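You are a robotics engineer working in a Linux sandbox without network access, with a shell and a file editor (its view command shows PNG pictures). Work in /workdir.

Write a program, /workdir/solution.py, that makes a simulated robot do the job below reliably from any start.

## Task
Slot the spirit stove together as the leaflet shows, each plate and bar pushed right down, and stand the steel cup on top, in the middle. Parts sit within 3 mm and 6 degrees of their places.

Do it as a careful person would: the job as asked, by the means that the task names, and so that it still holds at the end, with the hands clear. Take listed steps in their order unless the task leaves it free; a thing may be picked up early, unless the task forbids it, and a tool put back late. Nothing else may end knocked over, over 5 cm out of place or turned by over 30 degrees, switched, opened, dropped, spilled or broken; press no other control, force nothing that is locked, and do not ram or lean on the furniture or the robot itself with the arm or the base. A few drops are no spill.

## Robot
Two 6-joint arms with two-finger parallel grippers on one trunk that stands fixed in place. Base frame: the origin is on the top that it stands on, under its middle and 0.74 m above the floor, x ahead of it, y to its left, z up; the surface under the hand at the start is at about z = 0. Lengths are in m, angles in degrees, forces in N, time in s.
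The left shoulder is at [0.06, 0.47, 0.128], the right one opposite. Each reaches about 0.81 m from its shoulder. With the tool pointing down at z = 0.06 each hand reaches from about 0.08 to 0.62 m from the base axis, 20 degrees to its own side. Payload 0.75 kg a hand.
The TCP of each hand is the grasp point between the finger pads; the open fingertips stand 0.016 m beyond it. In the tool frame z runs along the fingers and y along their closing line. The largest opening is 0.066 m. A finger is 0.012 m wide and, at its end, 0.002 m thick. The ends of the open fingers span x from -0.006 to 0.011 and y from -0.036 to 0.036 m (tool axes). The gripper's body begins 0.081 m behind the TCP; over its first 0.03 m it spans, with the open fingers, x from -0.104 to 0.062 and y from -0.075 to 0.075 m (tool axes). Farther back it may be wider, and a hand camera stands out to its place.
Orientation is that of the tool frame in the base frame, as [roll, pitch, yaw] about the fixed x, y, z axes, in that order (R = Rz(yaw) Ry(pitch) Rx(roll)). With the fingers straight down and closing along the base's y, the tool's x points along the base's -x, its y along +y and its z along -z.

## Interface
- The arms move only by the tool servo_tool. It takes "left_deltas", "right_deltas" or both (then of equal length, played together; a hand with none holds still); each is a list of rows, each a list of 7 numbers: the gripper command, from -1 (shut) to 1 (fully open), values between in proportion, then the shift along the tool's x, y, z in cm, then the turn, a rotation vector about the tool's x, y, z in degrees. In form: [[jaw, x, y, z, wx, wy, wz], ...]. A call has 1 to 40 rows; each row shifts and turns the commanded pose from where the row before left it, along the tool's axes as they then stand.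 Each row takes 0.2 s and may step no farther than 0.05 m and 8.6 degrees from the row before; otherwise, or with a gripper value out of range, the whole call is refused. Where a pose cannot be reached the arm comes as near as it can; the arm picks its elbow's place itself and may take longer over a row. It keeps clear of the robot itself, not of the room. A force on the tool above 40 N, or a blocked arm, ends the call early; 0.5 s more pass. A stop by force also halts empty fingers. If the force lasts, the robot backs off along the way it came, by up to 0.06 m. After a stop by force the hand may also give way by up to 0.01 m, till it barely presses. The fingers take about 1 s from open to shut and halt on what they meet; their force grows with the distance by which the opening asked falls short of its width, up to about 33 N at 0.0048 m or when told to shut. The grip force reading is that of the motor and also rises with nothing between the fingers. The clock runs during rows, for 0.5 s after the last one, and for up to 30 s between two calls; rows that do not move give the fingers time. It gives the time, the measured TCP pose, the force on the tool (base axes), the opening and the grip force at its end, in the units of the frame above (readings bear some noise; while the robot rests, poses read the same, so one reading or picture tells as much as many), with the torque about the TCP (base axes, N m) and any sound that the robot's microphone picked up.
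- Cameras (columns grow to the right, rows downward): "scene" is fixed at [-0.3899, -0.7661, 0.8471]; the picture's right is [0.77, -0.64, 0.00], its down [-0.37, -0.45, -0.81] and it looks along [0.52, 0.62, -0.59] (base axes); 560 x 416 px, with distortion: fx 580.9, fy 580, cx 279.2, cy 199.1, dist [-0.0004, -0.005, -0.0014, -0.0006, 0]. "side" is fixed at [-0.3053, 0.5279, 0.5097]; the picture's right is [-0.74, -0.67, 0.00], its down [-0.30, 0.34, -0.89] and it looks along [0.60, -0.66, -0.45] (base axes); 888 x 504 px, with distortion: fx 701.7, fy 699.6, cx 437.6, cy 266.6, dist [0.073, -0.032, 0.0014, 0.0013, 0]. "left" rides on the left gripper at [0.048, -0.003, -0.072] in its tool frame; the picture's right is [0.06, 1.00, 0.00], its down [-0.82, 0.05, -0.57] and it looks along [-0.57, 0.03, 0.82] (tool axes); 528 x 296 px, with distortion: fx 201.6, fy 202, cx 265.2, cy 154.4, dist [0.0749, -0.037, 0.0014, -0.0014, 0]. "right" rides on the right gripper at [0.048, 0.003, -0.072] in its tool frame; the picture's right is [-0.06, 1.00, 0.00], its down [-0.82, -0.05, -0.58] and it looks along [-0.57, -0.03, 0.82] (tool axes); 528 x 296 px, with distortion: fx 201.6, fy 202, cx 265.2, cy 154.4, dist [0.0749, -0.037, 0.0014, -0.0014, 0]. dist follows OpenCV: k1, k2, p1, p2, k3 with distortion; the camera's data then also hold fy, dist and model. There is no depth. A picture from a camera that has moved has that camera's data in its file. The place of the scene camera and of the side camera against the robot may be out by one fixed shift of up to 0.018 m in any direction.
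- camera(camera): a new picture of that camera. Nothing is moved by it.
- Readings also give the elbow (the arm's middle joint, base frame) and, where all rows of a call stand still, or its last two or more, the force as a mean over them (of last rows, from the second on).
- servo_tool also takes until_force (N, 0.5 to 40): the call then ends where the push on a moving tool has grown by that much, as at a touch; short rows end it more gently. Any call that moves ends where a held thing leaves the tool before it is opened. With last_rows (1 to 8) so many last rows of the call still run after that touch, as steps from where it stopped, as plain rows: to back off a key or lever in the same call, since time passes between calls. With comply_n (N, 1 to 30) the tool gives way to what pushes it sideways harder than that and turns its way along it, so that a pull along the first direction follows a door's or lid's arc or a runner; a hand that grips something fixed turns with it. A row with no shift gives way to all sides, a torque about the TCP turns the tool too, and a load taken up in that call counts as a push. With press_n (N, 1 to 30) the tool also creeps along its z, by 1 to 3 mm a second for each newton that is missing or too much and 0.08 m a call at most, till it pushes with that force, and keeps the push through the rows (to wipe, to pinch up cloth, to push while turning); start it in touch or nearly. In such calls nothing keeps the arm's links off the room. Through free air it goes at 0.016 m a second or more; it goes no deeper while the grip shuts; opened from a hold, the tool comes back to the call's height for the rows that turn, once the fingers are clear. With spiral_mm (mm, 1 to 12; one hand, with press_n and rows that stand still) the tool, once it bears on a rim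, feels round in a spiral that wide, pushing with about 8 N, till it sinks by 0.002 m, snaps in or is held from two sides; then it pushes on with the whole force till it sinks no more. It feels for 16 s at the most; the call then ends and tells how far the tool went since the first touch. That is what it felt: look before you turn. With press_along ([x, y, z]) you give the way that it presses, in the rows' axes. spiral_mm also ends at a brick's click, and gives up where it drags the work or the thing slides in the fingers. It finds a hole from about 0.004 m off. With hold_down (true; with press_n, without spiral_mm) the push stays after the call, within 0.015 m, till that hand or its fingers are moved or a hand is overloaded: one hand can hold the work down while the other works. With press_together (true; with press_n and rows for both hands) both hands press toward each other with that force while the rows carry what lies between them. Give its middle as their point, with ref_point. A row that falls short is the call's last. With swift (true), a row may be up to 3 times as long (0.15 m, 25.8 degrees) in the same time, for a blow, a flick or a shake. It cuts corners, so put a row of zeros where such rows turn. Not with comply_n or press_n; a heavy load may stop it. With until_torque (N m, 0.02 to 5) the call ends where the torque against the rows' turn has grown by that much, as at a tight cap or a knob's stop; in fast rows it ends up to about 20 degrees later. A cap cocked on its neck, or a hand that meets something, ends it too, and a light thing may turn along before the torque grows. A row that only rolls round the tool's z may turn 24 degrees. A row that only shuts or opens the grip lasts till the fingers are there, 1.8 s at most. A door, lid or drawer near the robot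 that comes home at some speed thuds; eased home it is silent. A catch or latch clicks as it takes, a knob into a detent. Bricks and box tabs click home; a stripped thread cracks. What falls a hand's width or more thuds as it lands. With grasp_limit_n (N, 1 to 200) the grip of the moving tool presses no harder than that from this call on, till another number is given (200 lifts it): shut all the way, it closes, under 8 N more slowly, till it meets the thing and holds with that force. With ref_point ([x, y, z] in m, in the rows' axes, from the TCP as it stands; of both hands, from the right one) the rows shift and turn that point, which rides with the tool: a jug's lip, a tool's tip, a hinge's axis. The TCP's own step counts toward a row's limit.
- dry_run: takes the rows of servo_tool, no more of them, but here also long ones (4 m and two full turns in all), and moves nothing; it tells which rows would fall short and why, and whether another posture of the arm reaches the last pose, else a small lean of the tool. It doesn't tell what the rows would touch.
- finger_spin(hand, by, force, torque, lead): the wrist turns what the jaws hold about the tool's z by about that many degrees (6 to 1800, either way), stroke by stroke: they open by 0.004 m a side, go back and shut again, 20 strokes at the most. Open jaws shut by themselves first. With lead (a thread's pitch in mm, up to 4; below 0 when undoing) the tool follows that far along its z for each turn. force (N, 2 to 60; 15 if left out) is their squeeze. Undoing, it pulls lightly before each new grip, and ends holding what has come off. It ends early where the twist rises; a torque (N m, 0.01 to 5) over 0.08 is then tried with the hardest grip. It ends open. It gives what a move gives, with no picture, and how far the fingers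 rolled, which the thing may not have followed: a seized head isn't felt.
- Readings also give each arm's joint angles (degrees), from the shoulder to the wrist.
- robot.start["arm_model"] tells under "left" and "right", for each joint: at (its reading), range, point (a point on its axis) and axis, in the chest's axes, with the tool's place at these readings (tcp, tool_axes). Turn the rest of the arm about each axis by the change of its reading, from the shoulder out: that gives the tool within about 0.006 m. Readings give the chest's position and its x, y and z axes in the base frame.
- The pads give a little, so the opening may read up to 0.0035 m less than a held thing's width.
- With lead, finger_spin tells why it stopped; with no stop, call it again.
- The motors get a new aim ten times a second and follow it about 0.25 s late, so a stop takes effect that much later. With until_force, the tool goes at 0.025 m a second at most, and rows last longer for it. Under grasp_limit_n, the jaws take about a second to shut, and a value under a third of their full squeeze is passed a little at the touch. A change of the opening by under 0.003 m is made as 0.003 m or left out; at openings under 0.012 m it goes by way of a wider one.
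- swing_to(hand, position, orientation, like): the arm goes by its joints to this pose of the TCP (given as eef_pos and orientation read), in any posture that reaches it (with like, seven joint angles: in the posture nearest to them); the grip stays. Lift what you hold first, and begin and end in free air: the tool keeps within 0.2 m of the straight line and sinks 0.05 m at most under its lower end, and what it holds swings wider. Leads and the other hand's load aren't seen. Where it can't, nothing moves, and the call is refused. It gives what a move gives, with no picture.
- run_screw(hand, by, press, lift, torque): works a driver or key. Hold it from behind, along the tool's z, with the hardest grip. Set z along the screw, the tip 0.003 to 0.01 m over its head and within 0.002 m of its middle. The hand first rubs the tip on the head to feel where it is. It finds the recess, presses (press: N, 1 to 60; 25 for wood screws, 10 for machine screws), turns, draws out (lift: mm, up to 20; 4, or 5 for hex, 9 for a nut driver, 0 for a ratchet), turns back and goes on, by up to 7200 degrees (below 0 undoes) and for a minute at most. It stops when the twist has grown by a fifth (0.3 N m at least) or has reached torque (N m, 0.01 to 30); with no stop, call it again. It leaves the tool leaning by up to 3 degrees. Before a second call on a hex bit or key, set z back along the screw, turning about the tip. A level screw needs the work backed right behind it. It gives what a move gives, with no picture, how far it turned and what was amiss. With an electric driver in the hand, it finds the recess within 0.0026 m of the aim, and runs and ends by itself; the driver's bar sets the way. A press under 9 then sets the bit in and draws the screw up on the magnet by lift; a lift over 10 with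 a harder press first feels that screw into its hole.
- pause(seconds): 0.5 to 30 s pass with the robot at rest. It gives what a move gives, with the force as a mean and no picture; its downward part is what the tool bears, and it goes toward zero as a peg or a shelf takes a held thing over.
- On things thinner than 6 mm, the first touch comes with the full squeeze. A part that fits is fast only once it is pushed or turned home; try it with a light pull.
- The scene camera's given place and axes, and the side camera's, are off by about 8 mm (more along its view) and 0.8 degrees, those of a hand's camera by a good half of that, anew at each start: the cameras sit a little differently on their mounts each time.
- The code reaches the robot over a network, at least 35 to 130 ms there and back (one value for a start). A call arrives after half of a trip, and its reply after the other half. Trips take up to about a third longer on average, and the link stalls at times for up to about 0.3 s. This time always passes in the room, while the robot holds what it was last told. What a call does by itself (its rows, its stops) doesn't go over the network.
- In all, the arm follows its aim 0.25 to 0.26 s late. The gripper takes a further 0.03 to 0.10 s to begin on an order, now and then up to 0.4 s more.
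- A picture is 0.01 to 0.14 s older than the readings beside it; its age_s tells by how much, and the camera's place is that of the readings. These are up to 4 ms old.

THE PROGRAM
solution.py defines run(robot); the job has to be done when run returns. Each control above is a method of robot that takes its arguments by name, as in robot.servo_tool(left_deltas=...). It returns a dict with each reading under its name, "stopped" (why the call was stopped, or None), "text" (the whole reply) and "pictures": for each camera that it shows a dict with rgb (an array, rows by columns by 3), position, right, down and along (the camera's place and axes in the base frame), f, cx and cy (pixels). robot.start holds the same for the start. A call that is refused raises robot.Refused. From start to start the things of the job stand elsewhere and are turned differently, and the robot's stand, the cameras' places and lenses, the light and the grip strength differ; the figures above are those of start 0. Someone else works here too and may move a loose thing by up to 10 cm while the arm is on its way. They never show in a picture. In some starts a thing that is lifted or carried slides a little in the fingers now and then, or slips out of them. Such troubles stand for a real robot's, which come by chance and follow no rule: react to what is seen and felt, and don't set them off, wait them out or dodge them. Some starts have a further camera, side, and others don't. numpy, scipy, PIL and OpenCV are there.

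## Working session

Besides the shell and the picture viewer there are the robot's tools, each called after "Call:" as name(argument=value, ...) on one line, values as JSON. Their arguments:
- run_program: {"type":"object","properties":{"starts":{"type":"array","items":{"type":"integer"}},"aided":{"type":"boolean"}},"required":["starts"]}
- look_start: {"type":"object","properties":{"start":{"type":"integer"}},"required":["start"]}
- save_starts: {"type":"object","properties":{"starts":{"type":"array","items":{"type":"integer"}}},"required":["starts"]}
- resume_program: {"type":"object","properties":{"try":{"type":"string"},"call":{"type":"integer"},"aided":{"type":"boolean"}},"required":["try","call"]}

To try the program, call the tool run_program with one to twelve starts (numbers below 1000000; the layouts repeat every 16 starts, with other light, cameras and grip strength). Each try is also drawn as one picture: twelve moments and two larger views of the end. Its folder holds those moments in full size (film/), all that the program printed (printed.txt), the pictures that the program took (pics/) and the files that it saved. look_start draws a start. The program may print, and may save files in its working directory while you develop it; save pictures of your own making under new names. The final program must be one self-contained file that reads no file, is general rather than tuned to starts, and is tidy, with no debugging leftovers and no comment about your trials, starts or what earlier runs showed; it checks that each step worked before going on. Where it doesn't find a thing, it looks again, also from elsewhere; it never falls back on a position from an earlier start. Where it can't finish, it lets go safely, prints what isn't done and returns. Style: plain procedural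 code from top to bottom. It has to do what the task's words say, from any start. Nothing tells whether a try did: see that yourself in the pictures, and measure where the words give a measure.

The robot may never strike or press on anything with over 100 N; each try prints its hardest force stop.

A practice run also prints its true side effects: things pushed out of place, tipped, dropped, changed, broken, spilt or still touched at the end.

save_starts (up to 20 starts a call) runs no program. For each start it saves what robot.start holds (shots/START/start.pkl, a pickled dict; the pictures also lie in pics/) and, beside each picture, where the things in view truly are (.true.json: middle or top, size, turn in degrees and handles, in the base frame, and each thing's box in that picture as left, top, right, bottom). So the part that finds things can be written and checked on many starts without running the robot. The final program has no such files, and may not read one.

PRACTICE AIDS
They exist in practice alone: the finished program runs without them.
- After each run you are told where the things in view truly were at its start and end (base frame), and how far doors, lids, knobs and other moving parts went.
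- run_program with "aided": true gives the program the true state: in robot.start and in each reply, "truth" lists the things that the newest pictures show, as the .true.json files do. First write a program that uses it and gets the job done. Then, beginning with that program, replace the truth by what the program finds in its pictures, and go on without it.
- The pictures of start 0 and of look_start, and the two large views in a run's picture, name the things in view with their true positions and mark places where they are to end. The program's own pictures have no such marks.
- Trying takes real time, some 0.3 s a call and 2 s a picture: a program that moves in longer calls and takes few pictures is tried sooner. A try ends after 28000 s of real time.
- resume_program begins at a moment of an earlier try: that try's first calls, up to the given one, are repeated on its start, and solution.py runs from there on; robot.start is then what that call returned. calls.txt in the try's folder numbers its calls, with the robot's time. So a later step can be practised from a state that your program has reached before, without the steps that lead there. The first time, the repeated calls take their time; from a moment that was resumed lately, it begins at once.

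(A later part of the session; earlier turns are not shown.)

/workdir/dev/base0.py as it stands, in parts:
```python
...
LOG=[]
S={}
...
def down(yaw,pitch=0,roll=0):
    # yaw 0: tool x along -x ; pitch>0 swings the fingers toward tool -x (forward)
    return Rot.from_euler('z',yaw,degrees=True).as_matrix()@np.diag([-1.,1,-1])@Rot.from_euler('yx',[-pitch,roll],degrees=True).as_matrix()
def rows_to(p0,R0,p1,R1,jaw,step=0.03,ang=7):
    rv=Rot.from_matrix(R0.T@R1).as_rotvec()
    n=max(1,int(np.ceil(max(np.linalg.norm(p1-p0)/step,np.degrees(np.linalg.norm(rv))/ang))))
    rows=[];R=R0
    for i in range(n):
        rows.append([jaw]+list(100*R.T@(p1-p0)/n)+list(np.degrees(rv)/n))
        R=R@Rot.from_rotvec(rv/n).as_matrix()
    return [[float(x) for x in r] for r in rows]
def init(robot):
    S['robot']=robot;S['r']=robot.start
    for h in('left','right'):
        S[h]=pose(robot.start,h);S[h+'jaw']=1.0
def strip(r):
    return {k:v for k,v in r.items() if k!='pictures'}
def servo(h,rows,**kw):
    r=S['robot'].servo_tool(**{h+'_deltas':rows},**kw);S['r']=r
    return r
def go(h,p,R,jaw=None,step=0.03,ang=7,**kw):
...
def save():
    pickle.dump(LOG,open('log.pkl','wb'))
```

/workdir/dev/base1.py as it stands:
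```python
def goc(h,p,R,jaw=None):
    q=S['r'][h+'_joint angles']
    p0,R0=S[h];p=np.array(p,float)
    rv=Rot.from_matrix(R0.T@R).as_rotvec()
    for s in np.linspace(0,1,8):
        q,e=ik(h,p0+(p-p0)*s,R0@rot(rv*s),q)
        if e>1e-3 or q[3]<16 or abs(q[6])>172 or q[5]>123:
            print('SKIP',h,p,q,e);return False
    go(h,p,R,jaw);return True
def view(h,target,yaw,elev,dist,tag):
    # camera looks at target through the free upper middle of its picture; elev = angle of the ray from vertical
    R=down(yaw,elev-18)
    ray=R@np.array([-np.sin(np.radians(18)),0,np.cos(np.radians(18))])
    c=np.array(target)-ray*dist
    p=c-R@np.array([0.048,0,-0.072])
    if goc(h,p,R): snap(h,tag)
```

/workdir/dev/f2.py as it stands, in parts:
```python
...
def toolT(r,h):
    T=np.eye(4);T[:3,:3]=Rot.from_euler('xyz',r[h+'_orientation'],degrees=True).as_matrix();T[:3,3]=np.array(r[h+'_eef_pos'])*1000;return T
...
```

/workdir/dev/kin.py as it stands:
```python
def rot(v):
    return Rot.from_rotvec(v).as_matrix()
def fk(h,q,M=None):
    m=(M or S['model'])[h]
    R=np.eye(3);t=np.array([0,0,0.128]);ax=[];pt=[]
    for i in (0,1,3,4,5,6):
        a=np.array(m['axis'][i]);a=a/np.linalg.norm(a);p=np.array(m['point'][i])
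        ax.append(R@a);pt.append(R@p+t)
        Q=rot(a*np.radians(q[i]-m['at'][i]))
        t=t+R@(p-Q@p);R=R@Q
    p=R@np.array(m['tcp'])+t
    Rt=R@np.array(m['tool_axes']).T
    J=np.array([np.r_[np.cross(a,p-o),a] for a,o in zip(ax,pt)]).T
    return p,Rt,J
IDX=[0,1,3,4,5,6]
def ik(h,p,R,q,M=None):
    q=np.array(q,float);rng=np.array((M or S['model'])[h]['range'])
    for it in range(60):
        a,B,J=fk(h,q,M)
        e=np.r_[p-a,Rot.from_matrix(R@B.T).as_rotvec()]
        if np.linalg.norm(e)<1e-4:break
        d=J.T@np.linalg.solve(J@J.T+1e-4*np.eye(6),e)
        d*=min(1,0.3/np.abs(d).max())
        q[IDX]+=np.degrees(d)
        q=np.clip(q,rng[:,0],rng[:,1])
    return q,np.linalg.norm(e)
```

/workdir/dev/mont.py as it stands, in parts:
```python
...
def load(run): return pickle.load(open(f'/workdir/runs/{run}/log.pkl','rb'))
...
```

```bash
cd /workdir/dev && cat > e6.py <<'E'
def rec(tag,h,r):
    LOG.append(dict(tag=tag,h=h,cmd=S[h],r=strip(r)))
def gq(h,q,tag,**kw):
    p,R,_=fk(h,q);rows=rows_to(*S[h],p,R,1.0);r=servo(h,rows,**kw);S[h]=(p,R);rec(tag,h,r);return r
def run(robot):
    init(robot);S['model']=robot.start['arm_model'];LOG.append(dict(tag='start',model=S['model'],r=strip(robot.start)))
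    try:
        go('right',[0.3,-0.35,0.25],down(0))
        h='left'
        for P in([0.3,0.1,0.15],[0.25,0.35,0.2]):
            r=go(h,P,down(0));rec('arrive',h,r)
            for i in range(4): rec('pause',h,robot.pause(seconds=0.5))
            q0=ik(h,*S[h],r['left_joint angles'])[0];st=np.array([.15,.15,0,.2,.5,.4,.5])
            for k in list(range(1,11))+list(range(9,-11,-1))+list(range(-9,1)):
                gq(h,q0+k*st,'stair')
            rec('zero',h,servo(h,[[1,0,0,0,0,0,0]]))
            rec('idle',h,go('right',[0.3,-0.35,0.3],down(0)));rec('idle',h,go('right',[0.3,-0.35,0.25],down(0)))
            rec('pause',h,robot.pause(seconds=20))
            rec('zero',h,servo(h,[[1,0,0,0,0,0,0]]))
            for k in list(range(1,11))+list(range(9,-11,-2)):
                gq(h,q0+k*st,'stair2')
        print(robot.dry_run(left_deltas=[[1,1,2,3,0,0,0]])['text'])
        print(robot.dry_run(left_deltas=[[1,-60,0,0,0,0,0]])['text'])
        go(h,[0.42,0.36,0.15],down(0));go(h,[0.42,0.36,0.05],down(0),-1);rec('above',h,S['r'])
        r=servo(h,[[-1,0,0,0.5,0,0,0]]*10,until_force=12);print(r['text']);rec('touch',h,r)
        rec('zero',h,servo(h,[[-1,0,0,0,0,0,0]]))
        for i in range(12): rec('up',h,servo(h,[[-1,0,0,-0.3,0,0,0]]))
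        r=robot.swing_to(hand=h,position=[0.42,0.36,0.06],orientation=[180,0,180]);S[h]=(np.array([0.42,0.36,0.06]),down(0));rec('swing',h,r);print(r['text'])
        for i in range(20):
            r=servo(h,[[-1,0,0,0.3,0,0,0]]);S[h]=(S[h][0]-[0,0,0.003],S[h][1]);rec('down',h,r)
            if r['stopped']:print(r['text']);break
        for i in range(20):
            r=servo(h,[[-1,0,0,-0.3,0,0,0]]);S[h]=(S[h][0]+[0,0,0.003],S[h][1]);rec('up2',h,r)
    finally:
        save()
E
cat base0.py kin.py base1.py e6.py > ../solution.py
```

```text
(no output)
```

Call:
run_program(starts=[5], aided=true)

```text
start 5: the program ran to its end; ended at 201 s after 200 calls; force stops 1, the hardest at 50 N; side effects: none; picture: runs/008_start5/film.png
truly, at the start (base frame, m): stove pan middle [0.202, 0.011, 0.011], turned -83.0 degrees; side plate middle [0.239, 0.225, 0.05], turned 9.0 degrees; side plate middle [0.28, -0.262, 0.05], turned 1.0 degrees; door plate middle [0.279, -0.212, 0.05], turned 1.0 degrees; vent plate middle [0.231, 0.275, 0.05], turned 9.0 degrees; long pot bar middle [0.247, 0.176, 0.025], turned 9.0 degrees; short pot bar middle [0.278, -0.162, 0.025], turned 1.0 degrees; spirit burner middle [0.451, 0.179, 0.019], turned 166.0 degrees; flame ring middle [0.368, 0.072, 0.008], turned -159.0 degrees; steel cup middle [0.424, -0.179, 0.035], turned 65.0 degrees; plate rest middle [0.279, -0.212, 0.011], turned -89.0 degrees; plate rest middle [0.239, 0.225, 0.011], turned -81.0 degrees; stove leaflet middle [0.656, 0.093, 0.133], turned -90.0 degrees; penlight cell middle [0.265, -0.48, 0.012], turned -90.0 degrees; green flashlight middle [0.38, -0.535, 0.073], turned -81.0 degrees; penlight cell middle [0.265, -0.52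, 0.012], turned -90.0 degrees
truly, at the end (base frame, m): stove pan middle [0.202, 0.011, 0.011], turned -83.0 degrees; side plate middle [0.239, 0.225, 0.05], turned 9.0 degrees; side plate middle [0.28, -0.262, 0.05], turned 1.0 degrees; door plate middle [0.279, -0.212, 0.05], turned 1.0 degrees; vent plate middle [0.231, 0.275, 0.05], turned 9.0 degrees; long pot bar middle [0.247, 0.176, 0.025], turned 9.0 degrees; short pot bar middle [0.278, -0.162, 0.025], turned 1.0 degrees; spirit burner middle [0.451, 0.179, 0.019], turned 166.0 degrees; flame ring middle [0.368, 0.072, 0.008], turned -159.0 degrees; steel cup middle [0.424, -0.179, 0.035], turned 65.0 degrees; plate rest middle [0.239, 0.225, 0.011], turned -81.0 degrees; penlight cell middle [0.265, -0.48, 0.012], turned -90.0 degrees; plate rest middle [0.279, -0.212, 0.011], turned -89.0 degrees; green flashlight middle [0.38, -0.535, 0.073], turned -81.0 degrees; penlight cell middle [0.265, -0.52, 0.012], turned -90.0 degrees; d cell middle [0.265, -0.569, 0.022], turned -90.0 degrees
-2.7, 1.8, -1.7]
left_wrist_torque: [-0.18, -0.29, 0.03]
left_width: 0.0
left_gripper_force: 24.8
left_joint angles: [16.9, 15.8, 0.0, 112.1, 0.6, 51.7, 16.6]
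left_elbow: [0.1932, 0.4289, 0.4]
right_eef_pos: [0.3009, -0.3506, 0.2492]
right_orientation: [179.6, -0.2, -179.9]
right_force: [2.7, 1.3, 2.5]
right_wrist_torque: [-0.1, 0.18, -0.02]
right_width: 0.0661
right_gripper_force: 0.1
right_joint angles: [26.1, -17.0, 0.0, 103.8, 0.4, 93.2, 25.9]
right_elbow: [0.0319, -0.4831, 0.432]
left joints allow a turn about the tool's z of: [190.0, -160.0]
chest position: [-0.0, -0.0001, 0.1278]
chest axes: [[1.0, 0.0, 0.0], [0.0, 1.0, 0.0], [0.0, 0.0, 1.0]]
stopped in row 10 (left hand): the force on the tool changed by as much as was asked; the commanded pose now lies on the row's line, as far along as the tool got
time: 170.9
left_eef_pos: [0.4144, 0.3623, 0.0446]
left_orientation: [179.3, -2.4, -179.9]
left_force: [0.0, 1.1, -8.6]
left_wrist_torque: [-0.17, -0.26, 0.01]
left_width: 0.0
left_gripper_force: 24.0
left_joint angles: [16.9, 13.3, 0.0, 109.5, 0.0, 59.8, 17.0]
left_elbow: [0.181, 0.4329, 0.406]
right_eef_pos: [0.3007, -0.3507, 0.249]
right_orientation: [179.6, -0.2, -179.9]
right_force: [1.5, 1.6, 0.8]
right_wrist_torque: [-0.02, 0.11, 0.02]
right_width: 0.0661
right_gripper_force: 0.1
right_joint angles: [26.1, -17.0, 0.0, 103.9, 0.4, 93.2, 25.9]
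right_elbow: [0.0318, -0.4841, 0.4319]
chest position: [-0.0, -0.0001, 0.1278]
chest axes: [[1.0, 0.0, 0.0], [0.0, 1.0, 0.0], [0.0, 0.0, 1.0]]
time: 186.2
left_eef_pos: [0.4196, 0.3593, 0.0162]
left_orientation: [-179.8, 0.2, -180.0]
left_force: [0.2, -0.9, 2.0]
left_wrist_torque: [0.1, 0.19, -0.05]
left_width: 0.0006
left_gripper_force: 2.1
left_joint angles: [17.1, 15.8, 0.0, 112.2, 0.1, 51.8, 17.0]
left_elbow: [0.1929, 0.4291, 0.401]
right_eef_pos: [0.3007, -0.3508, 0.2491]
right_orientation: [179.6, -0.1, -179.9]
right_force: [0.6, 0.0, 0.6]
right_wrist_torque: [-0.05, 0.0, -0.01]
right_width: 0.0661
right_gripper_force: 0.1
right_joint angles: [26.1, -17.1, 0.0, 103.9, 0.4, 93.1, 26.0]
right_elbow: [0.0318, -0.4841, 0.4319]
left joints allow a turn about the tool's z of: [190.0, -150.0]
chest position: [-0.0, -0.0001, 0.1278]
chest axes: [[1.0, -0.0001, 0.0001], [0.0001, 1.0, 0.0001], [-0.0001, -0.0001, 1.0]]
stops so far: 1, the hardest at 50 N
stopped in row 1 (left hand): the force on the tool passed its limit at 50 N (the readings are from after the stop); the commanded pose is now the measured one
```

```bash
cd /workdir/dev && export OMP_NUM_THREADS=1 OPENBLAS_NUM_THREADS=1 && grep -v "^left\|^right\|^chest" ../runs/008_start5/printed.txt | cut -c1-400 | head -30; cat > m2.py <<'E'
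from f2 import *
S={};exec(open('kin.py').read())
L=load('008_start5');S['model']=L[0]['model'];h='left'
for i,l in enumerate(L[1:]):
    r=l['r'];q=r[h+'_joint angles'];T=toolT(r,h);qm=ik(h,T[:3,3]/1000,T[:3,:3],q)[0];qc=ik(h,*l['cmd'],q)[0]
    if l['tag']=='arrive':q0=qc
    p,R,J=fk(h,qm);tau=J.T@np.r_[r[h+'_force'],r[h+'_wrist_torque']]
    if i<62 or i>130 or l['tag'] not in('stair','stair2'):
      print('%-6s %5.1f'%(l['tag'],r['time']),'c',(qc-q0)[IDX].round(2),'m',(qm-q0)[IDX].round(2),'tau',tau.round(2),*((T[:3,3].round(1),) if i>150 else ()))
E
python3 m2.py | head -64
```

```text
go right [ 0.3  -0.35  0.25] err mm [ 4.7  3.  -2.6] rot [ 0.1  0.4 -0. ] F [10.8, 6.0, 3.1] w 0.0661 None t 2.2 pics []
go left [0.3  0.1  0.15] err mm [2.4 0.5 8.5] rot [-0.7 -0.6  0.2] F [2.4, -2.5, 6.0] w 0.0661 None t 3.3 pics []
go right [ 0.3  -0.35  0.3 ] err mm [-2.4 -3.1 -1.5] rot [ 0.5 -0.2  0. ] F [-6.9, -3.5, -8.5] w 0.0661 None t 40.4 pics []
go right [ 0.3  -0.35  0.25] err mm [ 1.3 -1.1  1.2] rot [ 0.2  0.5 -0. ] F [8.7, 2.8, 6.6] w 0.0661 None t 41.4 pics []
go left [0.25 0.35 0.2 ] err mm [ 1.2 -2.2 -1. ] rot [-0.3 -0.2 -0.2] F [8.6, -5.8, 3.0] w 0.0661 None t 80.3 pics []
go right [ 0.3  -0.35  0.3 ] err mm [-2.3 -2.9  0.1] rot [ 0.6 -0.4  0. ] F [-9.0, -2.9, -9.1] w 0.0661 None t 116.9 pics []
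go right [ 0.3  -0.35  0.25] err mm [ 2.2 -0.6  0.7] rot [ 0.3  0.3 -0. ] F [7.1, 2.3, 6.5] w 0.0661 None t 117.8 pics []
every row is in reach
go left [0.42 0.36 0.15] err mm [-4.6  0.6  1. ] rot [-0.5  0.  -0.1] F [-11.4, 3.2, -3.2] w 0.0661 None t 156.4 pics []
go left [0.42 0.36 0.05] err mm [ 0.3 -1.7  5.5] rot [-0.8 -0.4 -0. ] F [1.5, 0.5, 5.2] w 0.0 None t 157.8 pics []
time: 160.4
stopped in row 10 (left hand): the force on the tool changed by as much as was asked; the commanded pose now lies on the row's line, as far along as the tool got
time: 170.9
time: 186.2
stops so far: 1, the hardest at 50 N
stopped in row 1 (left hand): the force on the tool passed its limit at 50 N (the readings are from after the stop); the commanded pose is now the measured one
arrive   3.3 c [0. 0. 0. 0. 0. 0.] m [-0.24 -0.7  -0.6  -0.12  0.39 -0.03] tau [-0.25 -2.26 -2.33 -0.04 -0.41 -0.03]
pause    4.4 c [-0.   -0.01  0.01 -0.   -0.    0.  ] m [-0.16 -0.69 -0.34 -0.12  0.12  0.05] tau [-0.09 -2.06 -1.63  0.02  0.03 -0.03]
pause    5.4 c [-0.   -0.01  0.01 -0.   -0.    0.  ] m [-0.15 -0.69 -0.28 -0.12  0.06  0.06] tau [ 0.3  -1.44 -1.3   0.24 -0.01 -0.04]
pause    6.7 c [-0.   -0.01  0.01 -0.   -0.    0.  ] m [-0.09 -0.64 -0.27 -0.18  0.07  0.14] tau [-0.49 -1.75 -1.29 -0.15  0.14 -0.03]
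pause    7.7 c [-0.   -0.01  0.01 -0.   -0.    0.  ] m [-0.07 -0.64 -0.2  -0.18  0.02  0.15] tau [-0.5  -2.11 -1.06 -0.13  0.5  -0.01]
stair    8.5 c [0.15 0.15 0.2  0.5  0.4  0.5 ] m [-0.11 -0.45 -0.26  0.25  0.51  0.16] tau [-0.39 -1.18 -0.34 -0.3   0.1  -0.01]
stair    9.2 c [0.3 0.3 0.4 1.  0.8 1. ] m [ 0.05 -0.36  0.04  0.74  0.66  0.74] tau [-0.4  -1.74 -1.72 -0.29 -0.57 -0.03]
stair   10.0 c [0.45 0.45 0.6  1.5  1.2  1.5 ] m [ 0.32 -0.24  0.23  1.19  0.96  1.34] tau [-0.22 -1.81 -1.81 -0.19 -0.53 -0.02]
stair   10.7 c [0.6  0.59 0.81 2.   1.6  2.  ] m [0.44 0.19 0.2  1.73 1.8  1.86] tau [-0.26 -0.34  1.24 -0.26  0.85 -0.05]
stair   11.5 c [0.75 0.75 1.   2.5  2.   2.5 ] m [0.66 0.17 0.47 2.1  1.96 2.52] tau [ 0.05 -1.75 -0.78 -0.04  0.1  -0.03]
stair   12.2 c [0.9  0.89 1.21 3.   2.4  3.  ] m [0.69 0.37 0.54 2.74 2.61 2.93] tau [ 0.04 -1.57 -1.03 -0.07 -0.23 -0.03]
stair   13.0 c [1.05 1.04 1.41 3.5  2.8  3.5 ] m [0.9  0.37 1.08 3.25 2.63 3.54] tau [-0.19 -1.93 -2.07 -0.17 -0.77 -0.05]
stair   13.8 c [1.2 1.2 1.6 4.  3.2 4. ] m [1.05 0.35 1.4  3.73 2.76 3.98] tau [ 0.01 -1.81 -1.65 -0.09 -0.54 -0.04]
stair   14.5 c [1.35 1.35 1.8  4.5  3.6  4.5 ] m [1.17 0.77 1.37 4.3  3.45 4.17] tau [-0.29 -1.47 -0.57 -0.25  0.09 -0.06]
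stair   15.2 c [1.5  1.49 2.01 5.   4.   5.  ] m [1.51 0.89 1.59 4.82 3.95 4.98] tau [ 0.35 -1.34 -0.69  0.08 -0.08 -0.05]
stair   16.0 c [1.35 1.35 1.8  4.5  3.6  4.5 ] m [1.39 0.96 1.68 4.76 3.83 4.47] tau [ 0.21 -0.63  0.53  0.2   0.98  0.05]
stair   16.9 c [1.2 1.2 1.6 4.  3.2 4. ] m [1.37 1.03 1.56 3.96 3.19 3.99] tau [ 0.52 -0.27  0.6   0.4   0.57  0.02]
stair   17.7 c [1.05 1.05 1.4  3.5  2.8  3.5 ] m [1.12 1.   1.58 3.67 3.06 3.78] tau [0.8  1.28 3.84 0.34 2.27 0.02]
stair   18.5 c [0.9 0.9 1.2 3.  2.4 3. ] m [0.95 0.98 1.6  3.18 2.42 3.12] tau [0.18 0.68 0.45 0.21 0.24 0.03]
stair   19.4 c [0.75 0.74 1.01 2.5  2.   2.5 ] m [0.81 0.96 1.6  2.71 2.   2.56] tau [0.07 1.93 3.17 0.06 1.54 0.05]
stair   20.2 c [0.6  0.59 0.81 2.   1.6  2.  ] m [0.65 1.03 1.28 2.07 1.7  2.03] tau [0.15 1.41 1.79 0.12 0.86 0.01]
stair   21.0 c [0.45 0.44 0.61 1.5  1.2  1.5 ] m [0.55 1.05 1.17 1.58 1.19 1.43] tau [0.21 2.14 1.98 0.18 0.64 0.03]
stair   21.8 c [0.3 0.3 0.4 1.  0.8 1. ] m [0.43 0.97 1.   1.19 1.09 1.38] tau [0.12 2.33 2.1  0.13 0.65 0.02]
stair   22.5 c [0.15 0.15 0.2  0.5  0.4  0.5 ] m [0.27 0.98 0.66 0.62 0.4  0.75] tau [ 0.29  1.61  0.02  0.31 -0.56  0.04]
stair   23.3 c [ 0. -0.  0. -0. -0.  0.] m [0.1  0.93 0.31 0.19 0.31 0.16] tau [0.26 2.89 2.79 0.26 0.67 0.06]
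stair   24.0 c [-0.15 -0.15 -0.2  -0.5  -0.4  -0.5 ] m [ 0.11  0.94  0.23 -0.56 -0.33 -0.19] tau [ 0.17  1.99  0.76  0.2  -0.2   0.04]
stair   24.9 c [-0.3 -0.3 -0.4 -1.  -0.8 -1. ] m [-0.13  0.93  0.03 -0.99 -0.77 -0.85] tau [ 0.04  2.09  0.51  0.18 -0.41  0.06]
stair   25.6 c [-0.45 -0.45 -0.6  -1.5  -1.2  -1.5 ] m [-0.39  0.9  -0.28 -1.38 -0.95 -1.45] tau [0.18 2.53 1.56 0.23 0.06 0.04]
stair   26.4 c [-0.6 -0.6 -0.8 -2.  -1.6 -2. ] m [-0.52  0.77 -0.36 -1.8  -1.54 -2.01] tau [ 0.67  2.48  0.22  0.41 -0.82  0.04]
stair   27.1 c [-0.75 -0.75 -1.   -2.5  -2.   -2.5 ] m [-0.67  0.7  -0.79 -2.25 -1.63 -2.59] tau [-0.06  2.45  1.37  0.14 -0.09  0.06]
stair   27.9 c [-0.9 -0.9 -1.2 -3.  -2.4 -3. ] m [-0.7   0.62 -0.84 -2.88 -2.34 -2.91] tau [ 0.54  2.47  0.6   0.38 -0.53  0.03]
stair   28.7 c [-1.05 -1.05 -1.4  -3.5  -2.8  -3.5 ] m [-1.06  0.26 -1.04 -3.23 -2.98 -3.73] tau [ 0.24  1.89 -0.6   0.24 -1.35  0.05]
stair   29.5 c [-1.2 -1.2 -1.6 -4.  -3.2 -4. ] m [-1.09  0.25 -1.12 -3.84 -3.09 -3.65] tau [-0.17  2.64  0.97  0.14 -0.3   0.05]
stair   30.2 c [-1.35 -1.35 -1.8  -4.5  -3.6  -4.5 ] m [-1.26  0.06 -1.32 -4.18 -3.56 -4.39] tau [ 0.35  2.5   0.68  0.32 -0.48  0.05]
stair   31.0 c [-1.5 -1.5 -2.  -5.  -4.  -5. ] m [-1.35 -0.16 -1.35 -4.96 -4.1  -4.74] tau [ 0.2   2.32  0.89  0.27 -0.18  0.05]
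stair   31.7 c [-1.35 -1.35 -1.8  -4.5  -3.6  -4.5 ] m [-1.36 -0.21 -1.39 -4.57 -4.03 -4.44] tau [-0.23  0.35 -3.86 -0.35 -3.06 -0.06]
stair   32.5 c [-1.2 -1.2 -1.6 -4.  -3.2 -4. ] m [-1.29 -0.31 -1.31 -4.26 -3.6  -4.04] tau [-0.54  0.45 -2.39 -0.44 -2.3  -0.06]
stair   33.2 c [-1.05 -1.06 -1.38 -3.5  -2.81 -3.5 ] m [-1.13 -0.28 -1.37 -3.77 -3.24 -3.47] tau [-0.59  0.04 -3.35 -0.42 -2.83 -0.01]
stair   34.0 c [-0.9  -0.9  -1.19 -3.   -2.4  -3.  ] m [-1.09 -0.3  -1.23 -3.07 -2.8  -3.04] tau [-0.21 -1.15 -4.17 -0.3  -2.77 -0.06]
stair   34.7 c [-0.75 -0.75 -1.   -2.5  -2.   -2.5 ] m [-0.87 -0.34 -1.03 -2.81 -1.97 -2.45] tau [ 0.29  0.84  0.73  0.02 -0.08 -0.04]
stair   35.7 c [-0.6 -0.6 -0.8 -2.  -1.6 -2. ] m [-0.78 -0.32 -0.87 -2.05 -1.83 -2.29] tau [-0.38 -0.36 -1.54 -0.1  -1.23  0.02]
stair   36.4 c [-0.45 -0.45 -0.6  -1.5  -1.2  -1.5 ] m [-0.62 -0.29 -0.82 -1.83 -1.36 -1.75] tau [-0.31 -0.62 -1.9  -0.3  -1.35 -0.07]
stair   37.2 c [-0.3 -0.3 -0.4 -1.  -0.8 -1. ] m [-0.41 -0.31 -0.74 -1.45 -0.76 -0.99] tau [-0.58 -0.58 -0.44 -0.38 -0.26 -0.02]
stair   37.9 c [-0.15 -0.15 -0.2  -0.5  -0.4  -0.5 ] m [-0.21 -0.33 -0.41 -0.9  -0.45 -0.37] tau [-0.26 -0.55 -0.3  -0.26 -0.18 -0.04]
stair   38.7 c [ 0. -0.  0. -0.  0.  0.] m [-0.16 -0.34 -0.15 -0.31 -0.31 -0.41] tau [-0.35 -1.84 -2.49 -0.29 -1.07 -0.01]
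zero    39.4 c [ 0. -0.  0. -0.  0.  0.] m [-0.05 -0.34 -0.1  -0.31 -0.37 -0.31] tau [-0.17 -1.33 -1.32 -0.22 -0.52 -0.04]
idle    40.4 c [ 0. -0.  0. -0.  0.  0.] m [-0.06 -0.26 -0.17 -0.29 -0.23 -0.32] tau [-0.22 -1.24 -1.33 -0.2  -0.58 -0.02]
idle    41.4 c [ 0. -0.  0. -0.  0.  0.] m [-0.05 -0.29 -0.08 -0.29 -0.29 -0.3 ] tau [-0.28 -1.5  -1.38 -0.25 -0.47 -0.04]
pause   61.9 c [ 0. -0.  0. -0.  0.  0.] m [ 0.05 -0.22  0.2  -0.28 -0.28 -0.3 ] tau [-0.33 -0.44 -0.11 -0.2   0.09 -0.01]
zero    62.6 c [ 0. -0.  0. -0.  0.  0.] m [ 0.05 -0.22  0.2  -0.28 -0.28 -0.3 ] tau [-0.29 -0.24  0.37 -0.18  0.36 -0.05]
stair2  63.4 c [0.15 0.15 0.2  0.5  0.4  0.5 ] m [ 0.08 -0.19  0.15  0.26  0.2   0.34] tau [-0.26 -0.52  0.35 -0.25  0.26 -0.05]
stair2  64.1 c [0.3  0.29 0.4  1.   0.8  1.  ] m [ 0.31 -0.2   0.24  0.58  0.55  1.01] tau [-0.54 -1.84 -2.05 -0.34 -0.73 -0.  ]
stair2  64.9 c [0.45 0.44 0.61 1.5  1.2  1.5 ] m [ 0.39 -0.15  0.39  1.15  1.17  1.51] tau [-0.39 -0.98 -0.01 -0.35  0.23 -0.04]
stair2  65.6 c [0.6  0.59 0.81 2.   1.6  2.  ] m [ 0.6  -0.15  0.55  1.64  1.38  2.04] tau [ 0.16 -1.92 -1.47 -0.06 -0.36 -0.04]
stair2  66.4 c [0.75 0.74 1.01 2.5  2.   2.5 ] m [0.73 0.05 0.62 2.19 1.98 2.67] tau [-0.29 -2.28 -1.98 -0.21 -0.45 -0.03]
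stair2  67.1 c [0.9  0.89 1.21 3.   2.4  3.  ] m [0.92 0.17 0.98 2.73 2.   3.16] tau [-0.51 -2.   -1.75 -0.3  -0.54 -0.  ]
stair2  67.9 c [1.05 1.04 1.41 3.5  2.8  3.5 ] m [1.03 0.25 1.33 3.15 2.47 3.27] tau [-0.25 -2.09 -1.41 -0.13 -0.21 -0.05]
stair2  68.6 c [1.2  1.19 1.61 4.   3.2  4.  ] m [1.24 0.46 1.38 3.67 2.77 3.88] tau [-0.5  -1.94 -1.82 -0.26 -0.57 -0.04]
stair2  69.4 c [1.35 1.34 1.81 4.5  3.6  4.5 ] m [1.29 0.67 1.7  4.32 3.43 4.47] tau [-0.61 -1.08  0.25 -0.41  0.51 -0.04]
stair2  70.2 c [1.5  1.49 2.01 5.   4.   5.  ] m [1.43 0.78 1.88 4.83 3.54 5.  ] tau [-0.19 -1.64 -1.47 -0.14 -0.33 -0.07]
stair2  71.0 c [1.35 1.35 1.8  4.5  3.6  4.5 ] m [1.44 0.8  1.93 4.79 3.51 4.61] tau [0.63 0.25 2.79 0.32 1.81 0.04]
stair2  71.9 c [1.05 1.05 1.4  3.5  2.8  3.5 ] m [1.24 0.85 1.82 3.6  2.86 3.52] tau [0.4  1.02 3.44 0.17 2.23 0.01]
arrive  80.3 c [0. 0. 0. 0. 0. 0.] m [ 0.18  0.22  0.02  0.15 -0.58 -0.04] tau [ 0.05 -0.27 -3.57 -0.03 -2.4   0.01]
pause   81.3 c [-0. -0.  0. -0. -0. -0.] m [ 0.08  0.01  0.22  0.15 -0.56 -0.04] tau [ 0.26 -0.02 -3.53  0.11 -2.58 -0.01]Traceback (most recent call last):
  File "/workdir/dev/m2.py", line 9, in <module>
    print('%-6s %5.1f'%(l['tag'],r['time']),'c',(qc-q0)[IDX].round(2),'m',(qm-q0)[IDX].round(2),'tau',tau.round(2),*((T[:3,3].round(1),) if i>150 else ()))
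    ~~~~~^^^^^^^^^^^^^^^^^^^^^^^^^^^^^^^^^^^^^^^^^^^^^^^^^^^^^^^^^^^^^^^^^^^^^^^^^^^^^^^^^^^^^^^^^^^^^^^^^^^^^^^^^^^^^^^^^^^^^^^^^^^^^^^^^^^^^^^^^^^^^^^^^^
BrokenPipeError: [Errno 32] Broken pipe
```

```bash
cd /workdir/dev && export OMP_NUM_THREADS=1 OPENBLAS_NUM_THREADS=1 && cat > m2.py <<'E'
from f2 import *
S={};exec(open('kin.py').read())
L=load('008_start5');S['model']=L[0]['model'];h='left'
for i,l in enumerate(L[1:]):
    r=l['r'];q=r[h+'_joint angles'];T=toolT(r,h);qm=ik(h,T[:3,3]/1000,T[:3,:3],q)[0];qc=ik(h,*l['cmd'],q)[0]
    if l['tag']=='arrive':q0=qc
    if 66<i<108 and i%2==0: print('%-6s'%l['tag'],'c',(qc-q0)[[1,3]].round(2),'lag',(qc-qm)[IDX].round(2),'F',r[h+'_force'],r[h+'_wrist_torque'])
    if i>123: print('%-6s'%l['tag'],'cz %.0f'%(l['cmd'][0][2]*1000),T[:3,3].round(1),'q',qm[[1,3,5]].round(2),'lag',(qc-qm)[[1,3,5]].round(2),'F',r[h+'_force'],r[h+'_wrist_torque'][1])
E
python3 m2.py
```

```text
stair2 c [-1.05 -1.4 ] lag [-0.15 -1.2  -0.72  0.03 -0.12 -0.2 ] F [1.6, -2.4, -6.4] [0.22, 0.29, 0.06]
arrive c [0. 0.] lag [-0.18 -0.22 -0.02 -0.15  0.58  0.04] F [8.6, -5.8, 3.0] [-0.1, -0.32, 0.01]
pause  c [-0.  0.] lag [-0.04 -0.03 -0.23 -0.2   0.5   0.08] F [7.2, -7.4, 1.1] [-0.06, -0.3, 0.01]
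pause  c [-0.  0.] lag [ 0.03  0.03 -0.29 -0.2   0.51  0.15] F [4.6, -5.2, -0.9] [-0.07, -0.37, 0.04]
stair  c [0.3 0.4] lag [ 0.33  0.37 -0.12 -0.08  0.52  0.41] F [6.7, -4.3, 3.1] [-0.05, -0.34, -0.05]
stair  c [0.6 0.8] lag [ 0.47  0.7  -0.22 -0.04  0.75  0.52] F [5.4, -2.8, 3.7] [-0.04, -0.29, -0.03]
stair  c [0.9 1.2] lag [ 0.55  0.93 -0.17 -0.19  0.71  0.77] F [2.1, -1.0, 3.9] [-0.12, -0.34, 0.03]
stair  c [1.2 1.6] lag [ 0.56  0.95 -0.21 -0.09  0.81  0.55] F [2.2, -0.5, 2.9] [-0.13, -0.35, 0.03]
stair  c [1.5 2. ] lag [ 0.39  0.97 -0.1  -0.09  0.56  0.45] F [-0.1, 1.0, 3.5] [-0.1, -0.39, -0.05]
stair  c [1.2 1.6] lag [ 0.57  0.68 -0.57 -0.47  0.35  0.81] F [0.1, -1.2, 1.9] [0.08, 0.32, 0.0]
stair  c [0.9 1.2] lag [ 0.39  0.32 -0.8  -0.4   0.14  0.38] F [-3.2, 0.9, -4.3] [0.12, 0.33, -0.01]
stair  c [0.6 0.8] lag [ 0.52  0.09 -0.91 -0.59  0.13  0.75] F [-2.5, 1.1, -4.9] [0.06, 0.32, -0.03]
stair  c [0.3 0.4] lag [ 0.44 -0.17 -0.82 -0.39  0.18  0.27] F [4.0, -1.5, -4.0] [0.09, 0.34, 0.02]
stair  c [-0.  0.] lag [ 0.45 -0.33 -0.89 -0.53  0.37  0.5 ] F [1.7, -3.1, -4.6] [0.1, 0.32, 0.02]
stair  c [-0.3 -0.4] lag [ 0.64 -0.24 -0.81 -0.78  0.12  0.72] F [1.9, -1.4, -5.5] [0.04, 0.25, 0.0]
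stair  c [-0.6 -0.8] lag [ 0.64 -0.41 -0.64 -0.82 -0.08  0.73] F [1.4, -2.3, -6.4] [0.01, 0.25, 0.04]
stair  c [-0.9 -1.2] lag [ 0.32 -0.17 -0.93 -0.52  0.03  0.17] F [2.2, -0.6, -4.8] [0.08, 0.35, 0.0]
stair  c [-1.2 -1.6] lag [ 0.09 -0.26 -0.83 -0.45 -0.   -0.09] F [1.2, -1.7, -5.3] [0.1, 0.37, 0.08]
stair  c [-1.5 -2. ] lag [ 0.35 -0.32 -0.87 -0.63  0.12  0.35] F [0.6, -1.8, -5.3] [0.08, 0.36, 0.07]
stair  c [-1.2 -1.6] lag [ 0.59  0.05 -0.34 -0.48  0.58  0.54] F [5.4, -3.7, -1.0] [-0.07, -0.33, -0.02]
stair2 cz 192 [236.4 346.2 196.4] q [-25.34 120.88  86.99] lag [0.84 0.16 0.27] F [0.7, 1.5, 2.2] -0.37
stair2 cz 191 [233.3 345.4 193.6] q [-25.3  121.42  87.  ] lag [ 0.95 -0.18  0.66] F [2.0, -0.6, 4.0] -0.28
stair2 cz 190 [229.9 344.7 193.1] q [-25.17 121.48  87.68] lag [ 0.97 -0.04  0.38] F [1.1, 0.6, 3.2] -0.31
stair2 cz 189 [227.  344.3 191. ] q [-25.25 121.97  87.7 ] lag [ 1.19 -0.33  0.76] F [0.5, 1.2, 2.5] -0.35
stair2 cz 187 [223.9 343.4 190.5] q [-24.96 121.94  88.44] lag [ 1.06 -0.1   0.42] F [0.8, 0.3, 2.5] -0.34
stair2 cz 186 [220.9 342.3 189. ] q [-24.79 122.18  88.75] lag [ 1.03 -0.14  0.51] F [0.4, 0.0, 3.7] -0.3
stair2 cz 187 [221.5 343.2 189. ] q [-24.83 122.19  88.72] lag [ 0.92 -0.35  0.14] F [0.1, -1.1, 2.5] 0.32
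stair2 cz 190 [225.5 345.7 188.8] q [-24.77 122.1   88.28] lag [ 0.57 -0.66 -0.22] F [-4.7, 1.3, -4.4] 0.31
stair2 cz 192 [231.9 346.9 189.6] q [-24.81 121.86  87.22] lag [ 0.3  -0.82  0.05] F [-2.0, 0.2, -5.7] 0.32
stair2 cz 195 [238.  348.5 191.8] q [-24.81 121.36  86.58] lag [ 0.   -0.72 -0.11] F [0.1, -0.9, -5.3] 0.32
stair2 cz 198 [244.5 349.3 193. ] q [-24.76 121.04  85.52] lag [-0.34 -0.8   0.15] F [0.3, -1.0, -6.1] 0.33
stair2 cz 202 [250.2 351.5 196. ] q [-25.06 120.66  84.81] lag [-0.35 -0.82  0.06] F [0.8, -1.9, -5.6] 0.31
stair2 cz 205 [256.  353.3 198.8] q [-25.29 120.31  83.98] lag [-0.41 -0.87  0.09] F [1.1, -2.3, -6.1] 0.38
stair2 cz 209 [261.7 355.3 202.5] q [-25.71 119.96  83.1 ] lag [-0.29 -0.92  0.16] F [1.6, -1.8, -6.7] 0.37
stair2 cz 213 [267.9 358.2 206.8] q [-25.99 119.42  82.47] lag [-0.32 -0.78 -0.01] F [0.2, -2.1, -5.1] 0.33
stair2 cz 217 [273.6 360.4 209.7] q [-26.31 119.23  81.43] lag [-0.29 -0.99  0.23] F [0.6, -1.4, -5.9] 0.36
above  cz 50 [420.3 358.3  55.5] q [ 11.52 109.57  58.35] lag [ 0.76  0.11 -0.26] F [1.5, 0.5, 5.2] 0.24
touch  cz 50 [420.4 358.6  16.4] q [ 15.81 112.1   51.68] lag [-3.53 -2.43  6.42] F [-2.7, 1.8, -1.7] -0.29
zero   cz 50 [418.8 358.5  16.6] q [ 15.81 112.05  52.21] lag [-3.53 -2.38  5.89] F [-2.8, 0.6, 0.0] -0.32
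up     cz 50 [417.1 359.   16.3] q [ 15.85 112.07  52.66] lag [-3.57 -2.4   5.44] F [-5.6, 1.0, -2.2] -0.34
up     cz 50 [416.2 359.1  17. ] q [ 15.87 111.88  53.28] lag [-3.59 -2.2   4.82] F [-3.1, 0.1, -4.8] -0.32
up     cz 50 [415.  359.6  17.2] q [ 15.8  111.94  53.57] lag [-3.52 -2.26  4.53] F [-1.9, 0.1, -7.6] -0.33
up     cz 50 [414.1 359.8  18.1] q [ 15.79 111.74  54.21] lag [-3.51 -2.07  3.89] F [-1.2, -0.8, -8.9] -0.34
up     cz 50 [414.5 359.6  21.4] q [ 15.48 111.44  54.82] lag [-3.2  -1.77  3.28] F [0.7, -0.7, -8.4] -0.33
up     cz 50 [414.7 359.6  23.9] q [ 15.23 111.25  55.27] lag [-2.94 -1.57  2.83] F [-0.6, -0.1, -8.6] -0.34
up     cz 50 [415.1 359.5  26.8] q [ 14.96 110.97  55.81] lag [-2.68 -1.3   2.29] F [0.0, 0.7, -8.0] -0.35
up     cz 50 [414.5 359.6  29.4] q [ 14.57 110.98  56.18] lag [-2.29 -1.3   1.92] F [-0.6, 0.1, -9.8] -0.34
up     cz 50 [415.2 359.3  33.2] q [ 14.27 110.55  56.9 ] lag [-1.99 -0.87  1.19] F [0.2, 0.3, -9.9] -0.34
up     cz 50 [415.1 359.2  35.6] q [ 14.   110.4   57.32] lag [-1.72 -0.73  0.78] F [-0.9, 0.3, -10.1] -0.31
up     cz 50 [414.7 359.7  38.7] q [ 13.64 110.24  57.94] lag [-1.36 -0.56  0.16] F [0.3, -0.7, -8.5] -0.34
up     cz 50 [415.5 359.3  42.2] q [ 13.36 109.86  58.5 ] lag [-1.08 -0.18 -0.41] F [0.3, -0.3, -9.0] -0.33
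swing  cz 60 [414.4 362.3  44.6] q [ 13.28 109.45  59.82] lag [-1.97 -0.58  0.05] F [0.0, 1.1, -8.6] -0.26
down   cz 57 [415.  361.8  44.7] q [ 13.27 109.43  59.66] lag [-1.68 -0.31 -0.32] F [4.4, 0.0, -2.3] 0.33
down   cz 54 [416.5 361.4  44.7] q [ 13.27 109.42  59.23] lag [-1.38 -0.06 -0.42] F [3.4, -0.7, -1.6] 0.36
down   cz 51 [418.3 360.8  44.8] q [ 13.27 109.38  58.76] lag [-1.1   0.22 -0.48] F [7.1, -0.6, 1.4] 0.34
down   cz 48 [418.7 360.5  43.8] q [ 13.27 109.6   58.22] lag [-0.79  0.22 -0.47] F [6.6, -1.1, 3.2] 0.34
down   cz 45 [418.6 360.6  42.2] q [ 13.24 110.01  57.53] lag [-0.46  0.04 -0.31] F [5.1, -2.1, 4.1] 0.38
down   cz 42 [419.3 360.5  41.5] q [ 13.25 110.16  57.06] lag [-0.15  0.11 -0.37] F [1.4, -0.3, 5.1] 0.34
down   cz 39 [419.3 360.4  38.9] q [ 13.48 110.41  56.48] lag [-0.06  0.07 -0.32] F [2.2, 1.2, 5.6] 0.33
down   cz 36 [418.9 360.5  35.8] q [ 13.74 110.73  55.9 ] lag [-0.01 -0.04 -0.27] F [2.2, -0.2, 6.2] 0.32
down   cz 33 [419.4 360.4  33.4] q [ 14.08 110.77  55.52] lag [-0.02  0.12 -0.42] F [2.8, 0.1, 6.0] 0.35
down   cz 30 [419.5 360.5  29.9] q [ 14.47 110.98  54.92] lag [-0.09  0.11 -0.34] F [1.2, 0.1, 5.3] 0.33
down   cz 27 [419.8 360.3  26.8] q [ 14.92 111.01  54.53] lag [-0.2   0.26 -0.47] F [1.4, 0.0, 6.1] 0.31
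down   cz 24 [419.3 360.4  24.2] q [ 15.09 111.38  53.91] lag [-0.03  0.09 -0.38] F [1.5, -0.6, 5.1] 0.32
down   cz 21 [419.8 360.2  20.6] q [ 15.58 111.46  53.33] lag [-0.18  0.18 -0.32] F [1.6, 0.0, 5.1] 0.35
down   cz 18 [420.1 360.   18.1] q [ 15.92 111.52  52.93] lag [-0.17  0.29 -0.44] F [2.0, 0.4, 5.5] 0.33
down   cz 15 [419.8 360.3  16.1] q [ 16.09 111.73  52.55] lag [ 0.    0.26 -0.58] F [2.7, -0.5, 9.8] 0.41
down   cz 12 [419.7 360.3  16.1] q [ 16.08 111.75  52.54] lag [ 0.37  0.4  -1.09] F [-1.0, 0.8, 19.9] 0.64
down   cz 9 [419.7 360.3  16.1] q [ 15.91 112.01  52.13] lag [ 0.89  0.31 -1.19] F [-0.7, 0.8, 25.2] 0.72
down   cz 6 [419.6 360.3  16. ] q [ 15.86 112.12  51.98] lag [ 1.32  0.33 -1.55] F [-5.9, 2.3, 30.5] 0.89
down   cz 3 [419.6 360.3  16. ] q [ 15.86 112.12  51.98] lag [ 1.68  0.48 -2.07] F [-7.3, 3.8, 39.3] 1.05
down   cz -0 [419.6 359.3  16.2] q [ 15.8  112.17  51.84] lag [ 2.11  0.57 -2.44] F [0.2, -0.9, 2.0] 0.19
up2    cz 3 [419.  360.   16.6] q [ 15.7  112.23  52.  ] lag [ 1.84  0.37 -2.09] F [1.8, -1.0, -3.0] -0.32
up2    cz 6 [416.3 360.6  16.3] q [ 15.77 112.19  52.82] lag [ 1.4   0.26 -2.39] F [-1.4, 0.6, -5.8] -0.3
up2    cz 9 [415.9 360.7  17.4] q [ 15.75 111.97  53.38] lag [ 1.06  0.34 -2.44] F [-1.8, -0.1, -7.6] -0.3
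up2    cz 12 [415.3 360.9  17.9] q [ 15.7  111.93  53.66] lag [ 0.74  0.22 -2.2 ] F [-0.3, -0.7, -9.1] -0.29
up2    cz 15 [415.7 360.9  20.5] q [ 15.51 111.61  54.27] lag [ 0.58  0.38 -2.29] F [-1.1, 0.5, -9.4] -0.33
up2    cz 18 [415.3 361.1  23.6] q [ 15.03 111.61  54.65] lag [ 0.7   0.21 -2.15] F [0.3, -1.0, -8.5] -0.31
up2    cz 21 [416.1 360.8  26.7] q [ 14.81 111.22  55.26] lag [ 0.58  0.43 -2.24] F [0.6, -0.9, -9.6] -0.33
up2    cz 24 [415.8 361.2  29.7] q [ 14.42 111.12  55.75] lag [ 0.63  0.34 -2.21] F [-0.6, -0.7, -8.4] -0.29
up2    cz 27 [416.8 360.8  32.3] q [ 14.3  110.7   56.29] lag [ 0.42  0.58 -2.24] F [0.1, -0.5, -8.1] -0.3
up2    cz 30 [416.5 361.1  35.4] q [ 13.9  110.58  56.8 ] lag [ 0.47  0.51 -2.21] F [-0.1, -0.6, -8.6] -0.28
up2    cz 33 [416.3 361.2  39.1] q [ 13.48 110.38  57.43] lag [ 0.58  0.51 -2.33] F [-0.2, 0.1, -9.1] -0.28
up2    cz 36 [416.3 361.2  41.6] q [ 13.27 110.12  58.  ] lag [ 0.46  0.57 -2.35] F [-0.6, -0.4, -9.7] -0.32
up2    cz 39 [416.  361.2  44.4] q [ 12.88 110.07  58.35] lag [ 0.53  0.42 -2.18] F [0.5, -1.6, -8.5] -0.34
up2    cz 42 [416.4 361.2  47.6] q [ 12.61 109.74  58.94] lag [ 0.48  0.53 -2.24] F [-0.8, 0.2, -9.0] -0.33
up2    cz 45 [416.1 361.3  50.7] q [ 12.25 109.58  59.46] lag [ 0.53  0.48 -2.24] F [0.0, -0.8, -8.5] -0.31
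up2    cz 48 [416.1 361.3  53.7] q [ 11.95 109.34  60.  ] lag [ 0.53  0.48 -2.25] F [-0.5, -0.5, -8.0] -0.3
up2    cz 51 [415.8 361.5  56.7] q [ 11.6  109.19  60.5 ] lag [ 0.57  0.41 -2.22] F [0.6, -0.2, -9.1] -0.32
up2    cz 54 [415.6 361.4  59.7] q [ 11.29 108.98  61.02] lag [ 0.6   0.38 -2.22] F [0.7, 0.5, -8.7] -0.3
up2    cz 57 [416.1 361.3  62.3] q [ 11.18 108.56  61.64] lag [ 0.41  0.56 -2.3 ] F [-0.2, 0.1, -9.5] -0.3
up2    cz 60 [415.8 361.2  65.9] q [ 10.75 108.39  62.15] lag [ 0.56  0.48 -2.27] F [-0.2, -0.2, -8.8] -0.3
```

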